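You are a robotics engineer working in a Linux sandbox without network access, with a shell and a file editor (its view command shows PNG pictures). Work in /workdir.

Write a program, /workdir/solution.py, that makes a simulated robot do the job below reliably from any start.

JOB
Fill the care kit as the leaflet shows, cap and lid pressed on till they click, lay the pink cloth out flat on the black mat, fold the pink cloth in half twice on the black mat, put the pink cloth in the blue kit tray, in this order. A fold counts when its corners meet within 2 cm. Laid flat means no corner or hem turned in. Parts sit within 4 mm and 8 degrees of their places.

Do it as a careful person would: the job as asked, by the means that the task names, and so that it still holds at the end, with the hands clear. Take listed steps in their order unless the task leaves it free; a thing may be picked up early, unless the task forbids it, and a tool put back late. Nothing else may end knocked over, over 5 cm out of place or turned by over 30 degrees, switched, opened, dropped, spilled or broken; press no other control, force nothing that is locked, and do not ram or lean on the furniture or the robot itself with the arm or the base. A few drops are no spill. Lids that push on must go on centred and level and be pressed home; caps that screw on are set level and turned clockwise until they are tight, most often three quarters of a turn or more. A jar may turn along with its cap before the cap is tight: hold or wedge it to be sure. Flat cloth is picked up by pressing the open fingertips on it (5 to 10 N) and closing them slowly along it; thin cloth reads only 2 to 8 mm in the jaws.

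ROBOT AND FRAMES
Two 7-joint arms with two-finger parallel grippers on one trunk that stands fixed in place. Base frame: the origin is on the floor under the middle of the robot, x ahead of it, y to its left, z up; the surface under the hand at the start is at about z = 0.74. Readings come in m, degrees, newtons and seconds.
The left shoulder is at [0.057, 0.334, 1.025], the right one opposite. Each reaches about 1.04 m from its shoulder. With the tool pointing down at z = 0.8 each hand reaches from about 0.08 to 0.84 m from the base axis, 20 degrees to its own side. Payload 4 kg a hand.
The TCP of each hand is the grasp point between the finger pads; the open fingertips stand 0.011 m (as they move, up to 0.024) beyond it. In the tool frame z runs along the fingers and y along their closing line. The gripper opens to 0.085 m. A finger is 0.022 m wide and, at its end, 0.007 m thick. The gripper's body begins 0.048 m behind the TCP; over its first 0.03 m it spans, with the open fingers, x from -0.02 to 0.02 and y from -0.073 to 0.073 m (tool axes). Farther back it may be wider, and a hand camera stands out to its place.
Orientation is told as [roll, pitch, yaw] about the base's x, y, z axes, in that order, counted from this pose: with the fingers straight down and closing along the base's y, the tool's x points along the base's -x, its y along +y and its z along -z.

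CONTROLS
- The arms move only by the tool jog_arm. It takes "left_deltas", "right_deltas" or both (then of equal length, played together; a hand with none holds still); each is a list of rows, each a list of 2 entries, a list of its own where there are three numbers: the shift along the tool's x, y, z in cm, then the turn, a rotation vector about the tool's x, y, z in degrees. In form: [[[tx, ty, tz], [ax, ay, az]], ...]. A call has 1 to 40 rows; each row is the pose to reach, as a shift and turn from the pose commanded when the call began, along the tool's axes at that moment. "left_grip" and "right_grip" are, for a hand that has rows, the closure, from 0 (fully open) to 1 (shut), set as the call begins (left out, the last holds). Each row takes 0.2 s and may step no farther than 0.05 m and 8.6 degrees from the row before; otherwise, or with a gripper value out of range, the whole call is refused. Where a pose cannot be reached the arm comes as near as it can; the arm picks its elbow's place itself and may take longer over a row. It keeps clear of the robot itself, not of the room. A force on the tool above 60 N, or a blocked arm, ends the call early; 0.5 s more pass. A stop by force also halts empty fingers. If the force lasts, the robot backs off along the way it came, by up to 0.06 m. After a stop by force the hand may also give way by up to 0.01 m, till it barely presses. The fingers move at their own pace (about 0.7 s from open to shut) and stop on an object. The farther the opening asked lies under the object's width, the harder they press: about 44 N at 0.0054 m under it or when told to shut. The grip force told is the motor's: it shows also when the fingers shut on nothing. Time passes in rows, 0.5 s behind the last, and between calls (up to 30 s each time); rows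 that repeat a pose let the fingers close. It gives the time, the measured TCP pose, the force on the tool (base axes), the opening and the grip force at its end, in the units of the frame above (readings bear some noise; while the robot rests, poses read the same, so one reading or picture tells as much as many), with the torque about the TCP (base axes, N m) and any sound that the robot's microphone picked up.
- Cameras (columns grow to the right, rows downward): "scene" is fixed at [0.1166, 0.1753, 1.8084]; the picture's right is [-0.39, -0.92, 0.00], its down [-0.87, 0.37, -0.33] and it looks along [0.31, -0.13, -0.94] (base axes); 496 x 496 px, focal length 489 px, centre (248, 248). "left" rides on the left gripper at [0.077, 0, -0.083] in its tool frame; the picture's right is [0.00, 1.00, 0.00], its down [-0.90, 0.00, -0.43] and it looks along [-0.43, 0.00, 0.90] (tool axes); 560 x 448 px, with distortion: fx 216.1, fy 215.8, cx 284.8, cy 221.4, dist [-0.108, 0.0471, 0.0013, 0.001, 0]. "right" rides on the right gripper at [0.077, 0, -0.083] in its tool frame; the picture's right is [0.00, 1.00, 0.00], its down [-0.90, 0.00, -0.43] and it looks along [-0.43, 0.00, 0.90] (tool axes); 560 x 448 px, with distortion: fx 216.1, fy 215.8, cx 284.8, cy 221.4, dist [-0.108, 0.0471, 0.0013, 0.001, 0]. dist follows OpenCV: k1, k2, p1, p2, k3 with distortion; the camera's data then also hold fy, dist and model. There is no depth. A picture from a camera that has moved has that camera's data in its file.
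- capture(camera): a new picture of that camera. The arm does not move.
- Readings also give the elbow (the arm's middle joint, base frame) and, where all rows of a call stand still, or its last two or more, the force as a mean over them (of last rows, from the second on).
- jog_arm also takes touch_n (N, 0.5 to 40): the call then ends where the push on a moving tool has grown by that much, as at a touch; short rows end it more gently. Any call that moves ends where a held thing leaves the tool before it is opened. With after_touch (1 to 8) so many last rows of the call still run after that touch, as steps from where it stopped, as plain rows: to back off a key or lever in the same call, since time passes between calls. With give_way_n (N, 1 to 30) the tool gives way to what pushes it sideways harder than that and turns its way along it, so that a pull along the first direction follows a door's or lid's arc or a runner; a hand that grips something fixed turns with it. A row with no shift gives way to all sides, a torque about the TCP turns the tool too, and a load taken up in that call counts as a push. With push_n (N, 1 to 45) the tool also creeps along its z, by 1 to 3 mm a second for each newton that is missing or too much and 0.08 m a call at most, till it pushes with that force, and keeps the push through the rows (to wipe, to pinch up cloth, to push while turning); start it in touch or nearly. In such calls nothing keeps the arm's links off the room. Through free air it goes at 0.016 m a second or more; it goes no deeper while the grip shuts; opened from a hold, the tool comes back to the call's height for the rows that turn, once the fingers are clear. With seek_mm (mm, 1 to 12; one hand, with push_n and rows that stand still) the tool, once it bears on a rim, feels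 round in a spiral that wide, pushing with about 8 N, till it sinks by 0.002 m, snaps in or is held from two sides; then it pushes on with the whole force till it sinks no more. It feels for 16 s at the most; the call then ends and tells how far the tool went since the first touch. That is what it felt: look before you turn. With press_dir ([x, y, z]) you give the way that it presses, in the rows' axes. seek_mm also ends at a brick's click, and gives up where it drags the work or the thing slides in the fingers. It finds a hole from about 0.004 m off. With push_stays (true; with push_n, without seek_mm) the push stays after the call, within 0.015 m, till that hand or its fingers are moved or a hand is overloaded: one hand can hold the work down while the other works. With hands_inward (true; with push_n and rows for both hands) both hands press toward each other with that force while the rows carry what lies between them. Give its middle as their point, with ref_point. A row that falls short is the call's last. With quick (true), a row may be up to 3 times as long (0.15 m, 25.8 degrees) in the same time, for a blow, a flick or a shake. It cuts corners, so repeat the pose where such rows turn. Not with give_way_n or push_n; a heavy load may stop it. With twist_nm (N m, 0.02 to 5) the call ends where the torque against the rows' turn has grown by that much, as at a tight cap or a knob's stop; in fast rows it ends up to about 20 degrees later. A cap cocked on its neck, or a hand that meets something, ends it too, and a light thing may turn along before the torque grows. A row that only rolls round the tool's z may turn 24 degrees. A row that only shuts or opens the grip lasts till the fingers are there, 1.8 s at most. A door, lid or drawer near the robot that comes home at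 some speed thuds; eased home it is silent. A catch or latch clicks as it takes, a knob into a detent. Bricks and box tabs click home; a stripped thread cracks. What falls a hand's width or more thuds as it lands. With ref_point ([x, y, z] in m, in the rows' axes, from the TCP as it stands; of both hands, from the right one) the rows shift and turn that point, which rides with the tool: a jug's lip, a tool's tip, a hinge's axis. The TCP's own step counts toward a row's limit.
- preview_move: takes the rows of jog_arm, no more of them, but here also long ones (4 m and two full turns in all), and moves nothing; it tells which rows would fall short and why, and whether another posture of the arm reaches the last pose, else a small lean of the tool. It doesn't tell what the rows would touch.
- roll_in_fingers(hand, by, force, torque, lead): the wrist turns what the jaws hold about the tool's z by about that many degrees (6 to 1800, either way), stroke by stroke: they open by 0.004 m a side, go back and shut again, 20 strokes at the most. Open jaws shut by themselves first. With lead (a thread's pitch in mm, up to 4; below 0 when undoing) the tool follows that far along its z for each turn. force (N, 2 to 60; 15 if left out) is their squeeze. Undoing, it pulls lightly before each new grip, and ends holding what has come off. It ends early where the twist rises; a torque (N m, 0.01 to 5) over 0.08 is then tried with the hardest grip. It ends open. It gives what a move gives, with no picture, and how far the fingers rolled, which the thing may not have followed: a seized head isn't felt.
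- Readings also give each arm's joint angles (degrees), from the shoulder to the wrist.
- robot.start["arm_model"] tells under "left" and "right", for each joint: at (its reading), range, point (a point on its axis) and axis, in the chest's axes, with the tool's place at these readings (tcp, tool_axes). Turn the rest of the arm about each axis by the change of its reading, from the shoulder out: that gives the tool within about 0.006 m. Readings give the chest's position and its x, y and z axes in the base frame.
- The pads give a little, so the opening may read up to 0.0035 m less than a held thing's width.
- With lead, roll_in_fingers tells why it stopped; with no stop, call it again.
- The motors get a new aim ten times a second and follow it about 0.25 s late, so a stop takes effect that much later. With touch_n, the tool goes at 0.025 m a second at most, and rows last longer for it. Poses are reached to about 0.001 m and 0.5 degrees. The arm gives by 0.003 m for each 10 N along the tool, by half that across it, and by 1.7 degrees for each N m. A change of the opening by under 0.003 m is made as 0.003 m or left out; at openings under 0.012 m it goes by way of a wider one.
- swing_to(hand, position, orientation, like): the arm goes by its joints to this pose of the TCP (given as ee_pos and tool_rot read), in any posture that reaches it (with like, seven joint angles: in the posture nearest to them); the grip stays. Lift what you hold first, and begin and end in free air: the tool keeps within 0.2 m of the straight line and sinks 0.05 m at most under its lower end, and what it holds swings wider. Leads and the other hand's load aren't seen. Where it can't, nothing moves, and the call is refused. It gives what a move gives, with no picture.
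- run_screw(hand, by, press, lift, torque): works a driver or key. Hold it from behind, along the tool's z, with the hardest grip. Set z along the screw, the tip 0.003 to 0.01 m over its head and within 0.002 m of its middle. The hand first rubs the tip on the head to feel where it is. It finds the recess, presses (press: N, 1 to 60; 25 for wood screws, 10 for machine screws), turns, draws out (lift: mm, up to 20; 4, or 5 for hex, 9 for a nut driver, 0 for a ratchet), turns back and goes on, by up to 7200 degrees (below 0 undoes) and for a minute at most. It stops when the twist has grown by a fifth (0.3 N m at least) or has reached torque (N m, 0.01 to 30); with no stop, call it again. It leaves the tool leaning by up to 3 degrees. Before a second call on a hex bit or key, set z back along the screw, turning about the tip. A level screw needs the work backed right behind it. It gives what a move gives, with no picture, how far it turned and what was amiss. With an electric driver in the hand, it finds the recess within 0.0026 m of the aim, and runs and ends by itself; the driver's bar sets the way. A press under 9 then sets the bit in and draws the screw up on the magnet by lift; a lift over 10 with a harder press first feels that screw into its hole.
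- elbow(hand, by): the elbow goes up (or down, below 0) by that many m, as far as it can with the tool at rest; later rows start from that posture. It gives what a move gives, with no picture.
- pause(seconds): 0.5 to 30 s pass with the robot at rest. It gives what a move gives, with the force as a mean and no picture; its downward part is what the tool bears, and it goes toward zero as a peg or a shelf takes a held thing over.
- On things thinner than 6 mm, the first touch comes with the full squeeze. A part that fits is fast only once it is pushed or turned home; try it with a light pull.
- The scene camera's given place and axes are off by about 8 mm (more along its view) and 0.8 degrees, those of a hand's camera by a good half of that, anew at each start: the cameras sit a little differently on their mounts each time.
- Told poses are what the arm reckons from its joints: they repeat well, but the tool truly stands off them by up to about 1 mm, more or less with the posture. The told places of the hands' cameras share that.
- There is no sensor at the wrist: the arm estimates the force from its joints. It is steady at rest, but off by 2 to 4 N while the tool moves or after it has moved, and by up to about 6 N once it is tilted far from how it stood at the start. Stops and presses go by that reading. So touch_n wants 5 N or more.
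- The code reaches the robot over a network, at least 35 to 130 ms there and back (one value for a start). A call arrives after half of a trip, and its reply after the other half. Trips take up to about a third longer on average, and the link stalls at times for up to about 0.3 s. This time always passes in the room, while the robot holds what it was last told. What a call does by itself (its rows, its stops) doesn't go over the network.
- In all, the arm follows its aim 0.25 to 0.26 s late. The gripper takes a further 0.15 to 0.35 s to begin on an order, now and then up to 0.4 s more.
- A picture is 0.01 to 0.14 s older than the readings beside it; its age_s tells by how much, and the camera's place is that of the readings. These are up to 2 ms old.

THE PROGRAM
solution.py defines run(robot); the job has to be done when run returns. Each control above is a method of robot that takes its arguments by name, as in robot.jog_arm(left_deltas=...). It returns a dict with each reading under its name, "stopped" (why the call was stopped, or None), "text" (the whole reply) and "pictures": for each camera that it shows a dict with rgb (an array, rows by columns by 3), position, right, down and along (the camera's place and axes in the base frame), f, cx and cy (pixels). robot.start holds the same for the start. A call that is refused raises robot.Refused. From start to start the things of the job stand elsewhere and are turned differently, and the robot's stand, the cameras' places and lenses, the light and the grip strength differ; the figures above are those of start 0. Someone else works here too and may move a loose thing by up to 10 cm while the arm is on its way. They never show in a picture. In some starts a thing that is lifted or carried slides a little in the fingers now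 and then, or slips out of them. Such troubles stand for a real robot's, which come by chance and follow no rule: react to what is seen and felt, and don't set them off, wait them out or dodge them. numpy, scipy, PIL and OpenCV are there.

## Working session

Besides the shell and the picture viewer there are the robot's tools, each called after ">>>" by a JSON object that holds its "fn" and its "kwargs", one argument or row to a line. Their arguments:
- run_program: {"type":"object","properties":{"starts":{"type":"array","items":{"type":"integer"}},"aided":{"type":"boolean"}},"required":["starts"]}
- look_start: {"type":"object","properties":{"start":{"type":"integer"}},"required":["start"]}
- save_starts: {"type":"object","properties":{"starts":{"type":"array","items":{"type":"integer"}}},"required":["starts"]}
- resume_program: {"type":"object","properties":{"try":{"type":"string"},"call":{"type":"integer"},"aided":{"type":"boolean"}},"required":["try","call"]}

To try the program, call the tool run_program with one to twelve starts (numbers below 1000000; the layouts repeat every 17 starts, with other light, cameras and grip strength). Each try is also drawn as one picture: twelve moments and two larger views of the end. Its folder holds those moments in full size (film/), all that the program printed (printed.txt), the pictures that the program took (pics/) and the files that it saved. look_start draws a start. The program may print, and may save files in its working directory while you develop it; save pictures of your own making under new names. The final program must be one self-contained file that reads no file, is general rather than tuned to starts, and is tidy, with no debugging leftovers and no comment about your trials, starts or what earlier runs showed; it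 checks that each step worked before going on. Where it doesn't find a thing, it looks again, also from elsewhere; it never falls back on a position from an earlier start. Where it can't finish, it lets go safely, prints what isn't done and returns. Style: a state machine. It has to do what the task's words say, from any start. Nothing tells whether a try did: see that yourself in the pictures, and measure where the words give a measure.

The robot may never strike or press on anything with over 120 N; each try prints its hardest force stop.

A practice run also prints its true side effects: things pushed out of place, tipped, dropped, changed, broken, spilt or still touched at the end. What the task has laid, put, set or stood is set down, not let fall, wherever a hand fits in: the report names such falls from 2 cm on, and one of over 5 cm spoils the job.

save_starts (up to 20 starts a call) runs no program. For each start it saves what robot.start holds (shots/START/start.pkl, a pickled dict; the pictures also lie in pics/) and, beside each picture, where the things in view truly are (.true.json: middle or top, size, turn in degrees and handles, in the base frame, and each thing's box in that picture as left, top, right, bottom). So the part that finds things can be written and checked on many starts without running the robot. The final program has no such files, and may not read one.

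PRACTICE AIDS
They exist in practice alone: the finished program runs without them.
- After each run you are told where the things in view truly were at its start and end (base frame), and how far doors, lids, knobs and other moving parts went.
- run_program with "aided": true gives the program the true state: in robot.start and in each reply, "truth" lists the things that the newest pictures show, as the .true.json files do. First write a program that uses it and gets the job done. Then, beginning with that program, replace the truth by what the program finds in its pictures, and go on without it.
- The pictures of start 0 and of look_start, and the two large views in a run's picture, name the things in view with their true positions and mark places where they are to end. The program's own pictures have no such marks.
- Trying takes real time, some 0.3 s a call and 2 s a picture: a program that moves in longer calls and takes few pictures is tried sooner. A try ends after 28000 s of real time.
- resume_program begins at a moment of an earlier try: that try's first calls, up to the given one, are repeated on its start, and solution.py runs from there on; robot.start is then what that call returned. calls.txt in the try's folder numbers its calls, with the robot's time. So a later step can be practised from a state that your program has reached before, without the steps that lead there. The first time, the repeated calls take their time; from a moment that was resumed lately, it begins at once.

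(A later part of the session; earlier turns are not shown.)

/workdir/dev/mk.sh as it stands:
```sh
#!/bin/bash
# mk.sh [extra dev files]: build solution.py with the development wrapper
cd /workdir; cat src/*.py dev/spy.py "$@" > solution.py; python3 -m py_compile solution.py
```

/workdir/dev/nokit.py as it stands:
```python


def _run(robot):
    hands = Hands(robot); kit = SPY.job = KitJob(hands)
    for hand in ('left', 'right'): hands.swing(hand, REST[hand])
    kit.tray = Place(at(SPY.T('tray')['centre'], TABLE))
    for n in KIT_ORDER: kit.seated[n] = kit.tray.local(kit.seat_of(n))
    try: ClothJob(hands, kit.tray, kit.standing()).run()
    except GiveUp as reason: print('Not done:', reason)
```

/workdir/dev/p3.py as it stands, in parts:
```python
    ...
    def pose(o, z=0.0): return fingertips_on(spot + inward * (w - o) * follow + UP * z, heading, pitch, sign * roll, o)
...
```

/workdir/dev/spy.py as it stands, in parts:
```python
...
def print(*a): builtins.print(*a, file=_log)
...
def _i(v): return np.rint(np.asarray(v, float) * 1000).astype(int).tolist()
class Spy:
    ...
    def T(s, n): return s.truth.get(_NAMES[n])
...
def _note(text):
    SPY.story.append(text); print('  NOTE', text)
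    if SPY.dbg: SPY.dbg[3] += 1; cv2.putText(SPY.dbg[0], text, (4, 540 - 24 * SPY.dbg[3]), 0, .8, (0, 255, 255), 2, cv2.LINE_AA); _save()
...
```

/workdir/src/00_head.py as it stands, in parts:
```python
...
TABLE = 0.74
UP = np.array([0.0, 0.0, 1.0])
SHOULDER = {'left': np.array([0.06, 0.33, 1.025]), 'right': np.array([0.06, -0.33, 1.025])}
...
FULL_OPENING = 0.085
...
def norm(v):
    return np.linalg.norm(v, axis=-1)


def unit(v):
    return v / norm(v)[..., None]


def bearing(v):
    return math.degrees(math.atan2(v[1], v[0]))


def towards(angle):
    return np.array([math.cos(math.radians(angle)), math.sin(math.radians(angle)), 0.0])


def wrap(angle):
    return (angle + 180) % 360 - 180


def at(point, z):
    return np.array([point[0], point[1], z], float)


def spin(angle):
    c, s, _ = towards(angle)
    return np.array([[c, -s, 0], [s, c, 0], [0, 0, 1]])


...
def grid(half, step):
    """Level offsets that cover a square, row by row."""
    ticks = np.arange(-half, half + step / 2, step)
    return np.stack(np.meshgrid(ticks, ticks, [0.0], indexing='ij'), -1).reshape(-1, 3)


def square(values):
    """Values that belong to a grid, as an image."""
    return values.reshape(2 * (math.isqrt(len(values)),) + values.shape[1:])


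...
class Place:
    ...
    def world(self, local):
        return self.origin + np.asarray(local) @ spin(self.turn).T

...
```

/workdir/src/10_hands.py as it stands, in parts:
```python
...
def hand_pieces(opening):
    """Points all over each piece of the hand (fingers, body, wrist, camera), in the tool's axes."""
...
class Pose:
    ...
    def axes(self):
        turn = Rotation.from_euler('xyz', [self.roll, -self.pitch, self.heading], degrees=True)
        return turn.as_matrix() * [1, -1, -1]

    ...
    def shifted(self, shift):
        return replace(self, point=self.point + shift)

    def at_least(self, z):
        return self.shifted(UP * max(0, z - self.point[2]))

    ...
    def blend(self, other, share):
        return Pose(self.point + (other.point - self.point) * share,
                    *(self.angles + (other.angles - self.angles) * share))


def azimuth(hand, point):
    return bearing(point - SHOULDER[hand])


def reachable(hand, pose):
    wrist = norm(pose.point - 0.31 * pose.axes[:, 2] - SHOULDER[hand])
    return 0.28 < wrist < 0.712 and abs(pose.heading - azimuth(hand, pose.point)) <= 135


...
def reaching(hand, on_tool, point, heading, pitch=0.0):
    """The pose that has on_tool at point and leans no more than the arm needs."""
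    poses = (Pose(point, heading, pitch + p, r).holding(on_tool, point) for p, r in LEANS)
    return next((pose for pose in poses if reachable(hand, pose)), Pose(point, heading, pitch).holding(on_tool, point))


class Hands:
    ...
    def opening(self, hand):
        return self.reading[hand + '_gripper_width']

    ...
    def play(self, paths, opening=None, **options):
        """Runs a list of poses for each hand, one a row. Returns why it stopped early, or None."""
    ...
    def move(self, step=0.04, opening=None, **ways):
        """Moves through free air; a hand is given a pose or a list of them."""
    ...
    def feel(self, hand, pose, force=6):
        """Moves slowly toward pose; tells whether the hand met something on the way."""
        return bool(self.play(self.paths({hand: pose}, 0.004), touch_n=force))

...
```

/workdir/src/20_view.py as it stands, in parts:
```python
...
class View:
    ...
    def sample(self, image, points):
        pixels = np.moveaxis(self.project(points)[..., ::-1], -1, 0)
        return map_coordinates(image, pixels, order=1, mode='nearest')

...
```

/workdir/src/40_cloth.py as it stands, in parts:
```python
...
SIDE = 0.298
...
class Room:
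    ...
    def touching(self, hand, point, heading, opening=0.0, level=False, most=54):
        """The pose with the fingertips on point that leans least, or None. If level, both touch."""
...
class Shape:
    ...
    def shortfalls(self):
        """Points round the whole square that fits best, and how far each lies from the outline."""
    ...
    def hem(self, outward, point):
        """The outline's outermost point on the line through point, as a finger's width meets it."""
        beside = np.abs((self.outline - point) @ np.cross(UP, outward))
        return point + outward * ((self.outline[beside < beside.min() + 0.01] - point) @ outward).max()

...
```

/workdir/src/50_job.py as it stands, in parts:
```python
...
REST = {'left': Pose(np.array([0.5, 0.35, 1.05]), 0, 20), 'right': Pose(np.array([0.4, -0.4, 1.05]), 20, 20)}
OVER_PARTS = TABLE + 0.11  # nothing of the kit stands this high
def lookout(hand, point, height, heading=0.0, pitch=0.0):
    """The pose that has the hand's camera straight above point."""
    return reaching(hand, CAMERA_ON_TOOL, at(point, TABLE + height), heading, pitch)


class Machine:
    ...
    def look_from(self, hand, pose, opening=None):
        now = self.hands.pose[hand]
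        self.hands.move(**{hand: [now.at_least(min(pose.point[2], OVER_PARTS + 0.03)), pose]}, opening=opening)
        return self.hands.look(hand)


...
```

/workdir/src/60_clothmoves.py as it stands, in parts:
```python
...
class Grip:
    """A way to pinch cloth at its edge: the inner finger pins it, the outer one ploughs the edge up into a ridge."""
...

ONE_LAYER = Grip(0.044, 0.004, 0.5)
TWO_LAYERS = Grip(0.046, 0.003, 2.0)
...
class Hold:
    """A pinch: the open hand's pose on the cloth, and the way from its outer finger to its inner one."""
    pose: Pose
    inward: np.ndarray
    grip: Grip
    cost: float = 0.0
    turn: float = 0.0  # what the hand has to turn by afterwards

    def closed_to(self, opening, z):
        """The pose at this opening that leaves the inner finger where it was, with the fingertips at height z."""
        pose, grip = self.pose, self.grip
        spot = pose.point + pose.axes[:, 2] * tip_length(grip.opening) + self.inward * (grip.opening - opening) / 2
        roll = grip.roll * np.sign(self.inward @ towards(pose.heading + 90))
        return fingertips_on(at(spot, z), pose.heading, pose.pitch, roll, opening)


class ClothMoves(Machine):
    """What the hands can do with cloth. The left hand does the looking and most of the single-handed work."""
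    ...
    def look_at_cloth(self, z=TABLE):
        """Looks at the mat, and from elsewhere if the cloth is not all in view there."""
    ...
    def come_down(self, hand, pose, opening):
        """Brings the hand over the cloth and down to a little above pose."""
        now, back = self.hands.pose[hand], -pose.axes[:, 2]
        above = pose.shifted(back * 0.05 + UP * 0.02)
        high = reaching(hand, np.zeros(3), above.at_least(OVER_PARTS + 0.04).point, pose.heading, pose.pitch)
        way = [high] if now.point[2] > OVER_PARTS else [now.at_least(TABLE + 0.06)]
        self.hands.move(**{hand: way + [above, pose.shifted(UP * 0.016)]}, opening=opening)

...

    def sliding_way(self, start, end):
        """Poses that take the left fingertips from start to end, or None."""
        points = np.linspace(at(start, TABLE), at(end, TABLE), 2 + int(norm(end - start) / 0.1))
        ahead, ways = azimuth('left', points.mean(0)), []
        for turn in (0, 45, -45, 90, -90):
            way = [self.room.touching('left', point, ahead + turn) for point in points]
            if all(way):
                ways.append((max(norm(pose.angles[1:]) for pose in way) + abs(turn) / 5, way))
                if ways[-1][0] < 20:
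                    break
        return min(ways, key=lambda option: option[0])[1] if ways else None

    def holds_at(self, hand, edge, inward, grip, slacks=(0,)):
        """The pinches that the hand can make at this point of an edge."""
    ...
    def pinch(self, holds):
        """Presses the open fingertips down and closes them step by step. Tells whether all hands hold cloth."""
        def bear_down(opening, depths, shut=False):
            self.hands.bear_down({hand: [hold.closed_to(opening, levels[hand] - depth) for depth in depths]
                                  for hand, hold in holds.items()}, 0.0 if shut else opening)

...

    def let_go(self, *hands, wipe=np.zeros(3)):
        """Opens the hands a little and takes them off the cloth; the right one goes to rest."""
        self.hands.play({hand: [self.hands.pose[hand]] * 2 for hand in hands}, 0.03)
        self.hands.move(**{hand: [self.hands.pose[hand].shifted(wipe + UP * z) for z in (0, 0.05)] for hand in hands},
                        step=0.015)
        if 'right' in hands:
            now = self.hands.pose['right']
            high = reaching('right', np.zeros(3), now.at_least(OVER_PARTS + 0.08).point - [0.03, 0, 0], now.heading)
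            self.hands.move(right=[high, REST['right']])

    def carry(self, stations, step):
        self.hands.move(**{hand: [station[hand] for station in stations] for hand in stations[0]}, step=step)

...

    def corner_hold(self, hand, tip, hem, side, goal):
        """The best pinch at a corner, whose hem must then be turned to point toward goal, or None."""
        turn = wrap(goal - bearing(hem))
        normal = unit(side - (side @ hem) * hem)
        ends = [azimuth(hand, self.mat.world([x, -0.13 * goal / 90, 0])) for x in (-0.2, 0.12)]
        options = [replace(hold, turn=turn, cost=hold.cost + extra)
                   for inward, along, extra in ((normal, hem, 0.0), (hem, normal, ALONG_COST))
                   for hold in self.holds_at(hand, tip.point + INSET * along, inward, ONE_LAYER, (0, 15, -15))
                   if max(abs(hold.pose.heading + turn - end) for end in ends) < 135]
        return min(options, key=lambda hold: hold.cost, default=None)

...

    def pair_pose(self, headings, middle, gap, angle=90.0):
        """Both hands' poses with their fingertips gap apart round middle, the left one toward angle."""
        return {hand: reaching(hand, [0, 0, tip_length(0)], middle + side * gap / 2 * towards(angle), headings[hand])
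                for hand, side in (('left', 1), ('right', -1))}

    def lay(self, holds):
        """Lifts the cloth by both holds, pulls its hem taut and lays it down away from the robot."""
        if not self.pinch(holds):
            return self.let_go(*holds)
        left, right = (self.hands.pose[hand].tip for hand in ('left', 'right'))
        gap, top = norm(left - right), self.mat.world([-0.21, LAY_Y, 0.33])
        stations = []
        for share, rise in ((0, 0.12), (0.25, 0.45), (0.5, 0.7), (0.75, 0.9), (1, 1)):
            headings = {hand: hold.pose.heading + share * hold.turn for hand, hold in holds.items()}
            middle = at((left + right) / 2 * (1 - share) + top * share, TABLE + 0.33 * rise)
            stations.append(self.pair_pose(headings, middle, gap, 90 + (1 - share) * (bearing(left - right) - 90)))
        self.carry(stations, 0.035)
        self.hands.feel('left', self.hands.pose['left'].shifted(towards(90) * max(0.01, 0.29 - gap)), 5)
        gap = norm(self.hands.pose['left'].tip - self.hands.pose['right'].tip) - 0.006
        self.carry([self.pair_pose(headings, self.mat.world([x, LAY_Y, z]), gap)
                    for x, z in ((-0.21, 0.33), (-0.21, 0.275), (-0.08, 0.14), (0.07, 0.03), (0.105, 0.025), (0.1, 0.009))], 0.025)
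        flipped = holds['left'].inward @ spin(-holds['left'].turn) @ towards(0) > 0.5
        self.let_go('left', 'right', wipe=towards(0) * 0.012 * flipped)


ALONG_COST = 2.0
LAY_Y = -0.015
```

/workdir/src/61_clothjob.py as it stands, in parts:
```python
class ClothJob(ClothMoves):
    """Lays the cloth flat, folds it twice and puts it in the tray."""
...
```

```bash
cd /workdir && cp -r src dev/src_ctx5 && python3 - <<'E'
import re
p='src/60_clothmoves.py'; s=open(p).read()
s=s.replace('''ONE_LAYER = Grip(0.044, 0.004, 0.5)''','''ONE_LAYER = Grip(0.044, 0.003, 0.5)''')
s=s.replace('''    turn: float = 0.0  # what the hand has to turn by afterwards
''','''    turn: float = 0.0  # what the hand has to turn by to line the held hem up
    twist: float = 0.0  # and then further, because the cloth ends with its other face up
''')
s=s.replace('''    def sliding_way(self, start, end):
        """Poses that take the left fingertips from start to end, or None."""
        points = np.linspace(at(start, TABLE), at(end, TABLE), 2 + int(norm(end - start) / 0.1))
        ahead, ways = azimuth('left', points.mean(0)), []
        for turn in (0, 45, -45, 90, -90):
            way = [self.room.touching('left', point, ahead + turn) for point in points]''','''    def sliding_way(self, start, end, hand='left'):
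        """Poses that take the fingertips from start to end, or None."""
        points = np.linspace(at(start, TABLE), at(end, TABLE), 2 + int(norm(end - start) / 0.1))
        ahead, ways = azimuth(hand, points.mean(0)), []
        for turn in (0, 45, -45, 90, -90):
            way = [self.room.touching(hand, point, ahead + turn) for point in points]''')
a=s.index('    def let_go(self'); b=s.index('    def carry(self')
s=s[:a]+'''    def let_go(self, *hands, wipes=None):
        """Opens the hands a little, strokes the cloth along the wipes, and lifts them off; the right one goes to rest."""
        self.hands.play({hand: [self.hands.pose[hand]] * 2 for hand in hands}, RELEASE)
        if wipes:
            self.hands.move(**{hand: self.hands.pose[hand].shifted(wipes[hand]) for hand in hands}, step=0.008)
        self.hands.move(**{hand: self.hands.pose[hand].shifted(UP * 0.05) for hand in hands}, step=0.015)
        if 'right' in hands:
            now = self.hands.pose['right']
            high = reaching('right', np.zeros(3), now.at_least(OVER_PARTS + 0.08).point - [0.03, 0, 0], now.heading)
            self.hands.move(right=[high, REST['right']])

'''+s[b:]
a=s.index('    def corner_hold(self'); b=s.index('    def pair_pose(self')
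s=s[:a]+'''    def corner_hold(self, hand, corner, hem, side):
        """The best pinch along a corner's bisector, or None. hem leads to the other hand, side along the other hem."""
        sign = 1 if hand == 'left' else -1
        turn = wrap(-90 * sign - bearing(hem))
        twist = 90 * sign * ((spin(turn) @ side)[0] > 0)
        near, far = (azimuth(hand, self.mat.world([x, 0.13 * sign, 0])) for x in (-0.2, 0.12))
        options = [replace(hold, turn=turn, twist=twist)
                   for hold in self.holds_at(hand, corner, unit(hem + side), ONE_LAYER, (0, 15, -15))
                   if abs(hold.pose.heading + turn + twist / 2 - near) < 135 > abs(hold.pose.heading + turn + twist - far)]
        return min(options, key=lambda hold: hold.cost, default=None)

    def pair_holds(self, first, second):
        """Holds for both hands at two tips that follow each other counterclockwise, or None."""
        ends, plans = [(first.point, first.ahead, first.behind), (second.point, second.behind, second.ahead)], []
        body = np.vstack(hand_pieces(ONE_LAYER.opening))[::3]
        for left, right in (ends, ends[::-1]):
            if left[0][1] > right[0][1] - 0.05 and arms_apart(left[0], right[0]):
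                holds = {'left': self.corner_hold('left', *left), 'right': self.corner_hold('right', *right)}
                if all(holds.values()):
                    one, other = (hold.pose.point + body @ hold.pose.axes.T for hold in holds.values())
                    plans += [holds] * bool(norm(one[:, None] - other).min() > 0.07)
        return min(plans, key=lambda holds: sum(hold.cost for hold in holds.values()), default=None)

'''+s[b:]
a=s.index('    def lay(self')
s=s[:a]+'''    def lay(self, holds):
        """Lifts the cloth by both holds, pulls its hem taut and lays it down away from the robot."""
        def headings(turned, twisted):
            return {hand: hold.pose.heading + turned * hold.turn + twisted * hold.twist for hand, hold in holds.items()}

        if not self.pinch(holds):
            return self.let_go(*holds)
        left, right = (self.hands.pose[hand].tip for hand in ('left', 'right'))
        gap, top = norm(left - right), self.mat.world([-0.21, LAY_Y, 0.33])
        self.carry([self.pair_pose(headings(share, share / 2), at((left + right) / 2 * (1 - share) + top * share, TABLE + z),
                                   gap, 90 + (1 - share) * (bearing(left - right) - 90))
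                    for share, z in ((0, 0.04), (0.25, 0.15), (0.5, 0.23), (0.75, 0.3), (1, 0.33))], 0.035)
        self.hands.feel('left', self.hands.pose['left'].shifted(towards(90) * max(0.01, 0.29 - gap)), 5)
        gap = norm(self.hands.pose['left'].tip - self.hands.pose['right'].tip) - 0.008
        self.carry([self.pair_pose(headings(1, twisted), self.mat.world([x, LAY_Y, z]), gap)
                    for x, z, twisted in ((-0.21, 0.33, 0.5), (-0.21, 0.275, 0.5), (-0.08, 0.14, 0.65), (0.06, 0.03, 0.9),
                                          (0.09, 0.025, 1), (0.085, 0.009, 1))], 0.025)
        self.put_down(holds)

    def put_down(self, holds):
        self.let_go(*holds, wipes={'left': towards(45) * 0.045, 'right': towards(-45) * 0.045})


def arms_apart(left, right):
    """Can both hands work at these points without one of them being under the other arm?"""
    return all(norm(np.linspace(SHOULDER[hand], point, 20)[:, :2] - other[:2]).min() > 0.14
               for hand, point, other in (('left', left, right), ('right', right, left)))


RELEASE = 0.03
LAY_Y = -0.015
'''
open(p,'w').write(s)
E
cat > dev/e20.py <<'E'
import random
def _errs(job):
    """true corners' distances from the fitted square's corners"""
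    P = job.shape.shortfalls()[0]; Q = P[[0, 4, 11, 15]]; C = SPY.C()
    return norm(C[:, None] - Q).min(1), C, Q[norm(C[:, None] - Q).argmin(1)]
def _close(job, point, tag):
    v = job.look_from('left', lookout('left', point, 0.17, 0, 0) if reachable('left', lookout('left', point, .17)) else lookout('left', point, .2), FULL_OPENING)
    cells = at(point, TABLE + .003) + grid(0.06, 0.0006)[::-1]
    im = np.ascontiguousarray(square(np.stack([v.sample(v.rgb[..., k], cells) for k in (2, 1, 0)], -1)).astype(np.uint8))
    cv2.putText(im, tag, (2, 195), 0, .42, (0, 255, 255), 1, cv2.LINE_AA); cv2.imwrite(f'cl_{SPY.n:03d}.png', im)
def _put_down(self, holds):
    V = {h: (random.choice([3, 5, 8]), random.choice([35, 50, 65])) for h in holds}
    if not holds['left'].twist: V = {h: (v[0], random.choice([0, 35, 50])) for h, v in V.items()}
    self.hands.move(**{h: self.hands.pose[h].shifted(UP * (V[h][0] - 9) / 1000) for h in holds}, step=.005)
    jaws = {h: round(self.hands.opening(h) * 1000, 1) for h in holds}; C = SPY.C()
    self.let_go(*holds, wipes={h: towards(45 * (1 if h == 'left' else -1)) * V[h][1] / 1000 for h in holds})
    self.look_at_cloth(); self.looked = True
    e, C, Q = _errs(self); a = self.shape.area / SIDE ** 2
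    far = np.argsort(C[:, 0])[2:]; far = far[np.argsort(-C[far, 1])]
    for h, i in zip(('left', 'right'), far):
        print(f'REL flip={int(bool(holds[h].twist))} h={V[h][0]} len={V[h][1]} jaw={jaws[h]} {h[0]} c{i} -> err={e[i]*1000:.0f} z={(C[i,2]-TABLE)*1000:.0f} a={a:.2f} open={SPY.T("cloth")["lies_open"]} a0={self.a0:.2f} free={_i(np.delete(e, far))}')
    _note(' '.join(f'{V[h][0]}/{V[h][1]}' for h in holds))
    if a < .88: return
    for i in np.argsort(-e)[:2]:
        if e[i] < .012: continue
        kind = random.choice(['sweep2.5', 'sweep4', 'pat', 'pin0', 'pin2', 'pin-1'])
        inward = unit(self.shape.middle - Q[i]); e0, z0, a0 = e[i], C[i, 2] - TABLE, self.shape.area / SIDE ** 2
        _close(self, Q[i] + inward * .025, f'c{i} e{e0*1000:.0f} z{z0*1000:.0f} {kind}')
        hand = 'left' if not kind.startswith('pin') or inward[1] < 0 else 'right'; other = 'right' if hand == 'left' else 'left'
        if kind == 'pat':
            way = self.sliding_way(Q[i] + inward * .02, Q[i] + inward * .021)
            if not way: continue
            self.come_down(hand, way[0], 0.0); self.hands.bear_down({hand: [way[0].shifted(UP * z) for z in (.008, .002, -.002, -.002, .004, .02)]})
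            self.hands.move(left=way[0].shifted(UP * .05))
        else:
            way = self.sliding_way(Q[i] + inward * .075, Q[i] - inward * .012, hand); pin = kind.startswith('pin') and self.sliding_way(Q[i] + inward * .3, Q[i] + inward * .301, other)
            if not way or kind.startswith('pin') and (not pin or not arms_apart(*[way[0].tip, pin[0].tip][::1 if hand == 'left' else -1])): continue
            hgt = float(kind.lstrip('sweepin')) / 1000
            for h in ('left', 'right'):
                if h == hand: self.come_down(hand, way[0], 0.0)
                elif pin: self.come_down(other, pin[0], 0.0)
            if pin: self.hands.bear_down({other: [pin[0].shifted(UP * z) for z in (.008, .002, -.003, -.003)]})
            path = [way[0].shifted(UP * z) for z in (.008, hgt + .002, hgt)] + [way[0].blend(way[-1], s).shifted(UP * hgt) for s in np.linspace(0, 1, 15)] + [way[-1].shifted(UP * z) for z in (hgt, .01, .03)]
            self.hands.bear_down({hand: path})
            self.let_go(*([hand, other] if pin else [hand]))
        self.look_at_cloth(); e, C, Q = _errs(self)
        print(f'TOUCH {kind} c{i} err {e0*1000:.0f}->{e[i]*1000:.0f} z {z0*1000:.0f}->{(C[i,2]-TABLE)*1000:.0f} a {a0:.2f}->{self.shape.area / SIDE ** 2:.2f} all={_i(e)} open={SPY.T("cloth")["lies_open"]}')
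        _note(kind)
ClothMoves.put_down = _put_down
def _inspect(self):
    if SPY.last['time_s'] > 330: return None
    if not getattr(self, 'looked', False): self.look_at_cloth()
    self.looked = False; self.a0 = self.shape.area / SIDE ** 2
    if self.a0 > .85:
        near = [t for t in self.shape.tips if t.point[0] < self.shape.middle[0] - .08 and abs(t.point[1] - self.shape.middle[1]) > .08]
        if len(near) >= 2: self.shape.tips = near
    return self.spread
ClothJob.inspect = _inspect
E
dev/mk.sh dev/nokit.py dev/e20.py && echo ok
```

```text
ok
```

```bash
cd /workdir && sed -i "s/> 330: return None/> 100: return None/" dev/e20.py && dev/mk.sh dev/nokit.py dev/e20.py
```

```text
(no output)
```

>>> {"fn": "run_program", "kwargs": {
  "starts": [10,6],
  "aided": true
}}

```text
start 10: the program ran to its end; ended at 105 s after 47 calls; force stops 0; side effects: none; picture: runs/048_start10/film.png
truly, at the start (base frame, m): blue mist bottle middle [0.547, -0.444, 0.784], turned 53.0 degrees; red dust blower middle [0.597, -0.54, 0.784], turned 103.0 degrees; silver polish tin middle [0.37, -0.381, 0.755], turned 77.0 degrees; brown dropper bottle middle [0.44, -0.344, 0.774], turned -90.0 degrees; green swab tube middle [0.519, -0.361, 0.773], turned 179.0 degrees; yellow port brush middle [0.394, -0.519, 0.77], turned -75.0 degrees; orange pump cap middle [0.426, -0.392, 0.754], turned 166.0 degrees; purple tin lid middle [0.459, -0.462, 0.745], turned 105.0 degrees; pink cloth middle [0.722, 0.238, 0.76], its own corners [[0.793, 0.149, 0.759], [0.749, 0.243, 0.742], [0.746, 0.331, 0.741], [0.647, 0.175, 0.741]], 27% lying open; black mat top [0.482, 0.13, 0.74], turned -90.0 degrees; kit case top [0.522, -0.21, 0.744], turned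 -90.0 degrees; pocketed middle frame middle [0.497, -0.625, 0.756], turned -90.0 degrees; wide parts rest middle [0.497, -0.675, 0.746], turned -90.0 degrees; copper backed screen middle [0.497, -0.725, 0.754], turned -90.0 degrees; care kit leaflet middle [0.782, -0.197, 0.873], turned -85.0 degrees; blue kit tray middle [0.475, -0.21, 0.752], turned -90.0 degrees
truly, at the end (base frame, m): blue mist bottle middle [0.547, -0.444, 0.784], turned 53.0 degrees; red dust blower middle [0.597, -0.54, 0.784], turned 103.0 degrees; silver polish tin middle [0.37, -0.381, 0.755], turned 77.0 degrees; brown dropper bottle middle [0.44, -0.344, 0.774], turned -90.0 degrees; green swab tube middle [0.519, -0.361, 0.773], turned 179.0 degrees; yellow port brush middle [0.394, -0.519, 0.77], turned -75.0 degrees; orange pump cap middle [0.426, -0.392, 0.754], turned 166.0 degrees; purple tin lid middle [0.459, -0.462, 0.745], turned 105.0 degrees; pink cloth middle [0.546, 0.12, 0.744], its own corners [[0.67, 0.042, 0.741], [0.722, 0.205, 0.744], [0.445, 0.276, 0.741], [0.39, 0.018, 0.741]], 80% lying open; black mat top [0.482, 0.13, 0.74], turned -90.0 degrees; kit case top [0.522, -0.21, 0.744], turned -90.0 degrees; blue kit tray middle [0.475, -0.21, 0.752], turned -90.0 degrees; pocketed middle frame middle [0.497, -0.625, 0.756], turned -90.0 degrees; wide parts rest middle [0.497, -0.675, 0.746], turned -90.0 degrees; copper backed screen middle [0.497, -0.725, 0.754], turned -90.0 degrees
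26 S P0.0/1.5

start 6: the program ran to its end; ended at 149 s after 69 calls; force stops 0; side effects: none; picture: runs/048_start6/film.png
truly, at the start (base frame, m): blue mist bottle middle [0.586, -0.287, 0.784], turned 28.0 degrees; red dust blower middle [0.652, -0.44, 0.784], turned -96.0 degrees; silver polish tin middle [0.735, -0.428, 0.755], turned 74.0 degrees; brown dropper bottle middle [0.643, -0.256, 0.774], turned -45.0 degrees; green swab tube middle [0.421, -0.387, 0.773], turned 37.0 degrees; yellow port brush middle [0.515, -0.356, 0.77], turned 163.0 degrees; orange pump cap middle [0.465, -0.431, 0.754], turned -83.0 degrees; purple tin lid middle [0.457, -0.255, 0.745], turned 7.0 degrees; pink cloth middle [0.96, 0.333, 0.761], its own corners [[1.028, 0.234, 0.753], [0.98, 0.332, 0.74], [0.984, 0.478, 0.742], [0.868, 0.281, 0.741]], 32% lying open; black mat top [0.582, 0.23, 0.74], turned -90.0 degrees; kit case top [0.622, -0.11, 0.744], turned -90.0 degrees; pocketed middle frame middle [0.597, -0.525, 0.756], turned -90.0 degrees; blue kit tray middle [0.575, -0.11, 0.752], turned -90.0 degrees; wide parts rest middle [0.597, -0.575, 0.746], turned -90.0 degrees; copper backed screen middle [0.597, -0.625, 0.754], turned -90.0 degrees; care kit leaflet middle [0.884, -0.18, 0.873], turned -93.0 degrees
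truly, at the end (base frame, m): blue mist bottle middle [0.586, -0.287, 0.784], turned 28.0 degrees; red dust blower middle [0.652, -0.44, 0.784], turned -96.0 degrees; silver polish tin middle [0.735, -0.428, 0.755], turned 74.0 degrees; brown dropper bottle middle [0.643, -0.256, 0.774], turned -45.0 degrees; green swab tube middle [0.421, -0.387, 0.773], turned 37.0 degrees; yellow port brush middle [0.515, -0.356, 0.77], turned 163.0 degrees; orange pump cap middle [0.465, -0.431, 0.754], turned -83.0 degrees; purple tin lid middle [0.457, -0.255, 0.745], turned 7.0 degrees; pink cloth middle [0.552, 0.225, 0.741], its own corners [[0.397, 0.083, 0.741], [0.418, 0.379, 0.741], [0.705, 0.359, 0.751], [0.686, 0.08, 0.748]], 99% lying open; black mat top [0.582, 0.23, 0.74], turned -90.0 degrees; kit case top [0.622, -0.11, 0.744], turned -90.0 degrees; pocketed middle frame middle [0.597, -0.525, 0.756], turned -90.0 degrees; wide parts rest middle [0.597, -0.575, 0.746], turned -90.0 degrees; copper backed screen middle [0.597, -0.625, 0.754], turned -90.0 degrees; blue kit tray middle [0.575, -0.11, 0.752], turned -90.0 degrees
32 S P1.9/1.5 96 8/65 8/50 96 pat 97 pat
```

```bash
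cd /workdir && grep -h -E "^(REL|TOUCH)" runs/048*/log.txt; sed -i "s/> 100: return None/> 420: return None/" dev/e20.py && dev/mk.sh dev/nokit.py dev/e20.py
```

```text
REL flip=1 h=8 len=65 jaw=1.9 l c2 -> err=15 z=13 a=0.96 open=0.99 a0=0.80 free=[4, 7]
REL flip=1 h=8 len=50 jaw=1.5 r c3 -> err=21 z=11 a=0.96 open=0.99 a0=0.80 free=[4, 7]
TOUCH pat c3 err 21->17 z 11->8 a 0.96->0.96 all=[4, 7, 15, 17] open=0.99
TOUCH pat c2 err 15->12 z 13->11 a 0.96->0.97 all=[4, 8, 12, 17] open=0.99
```

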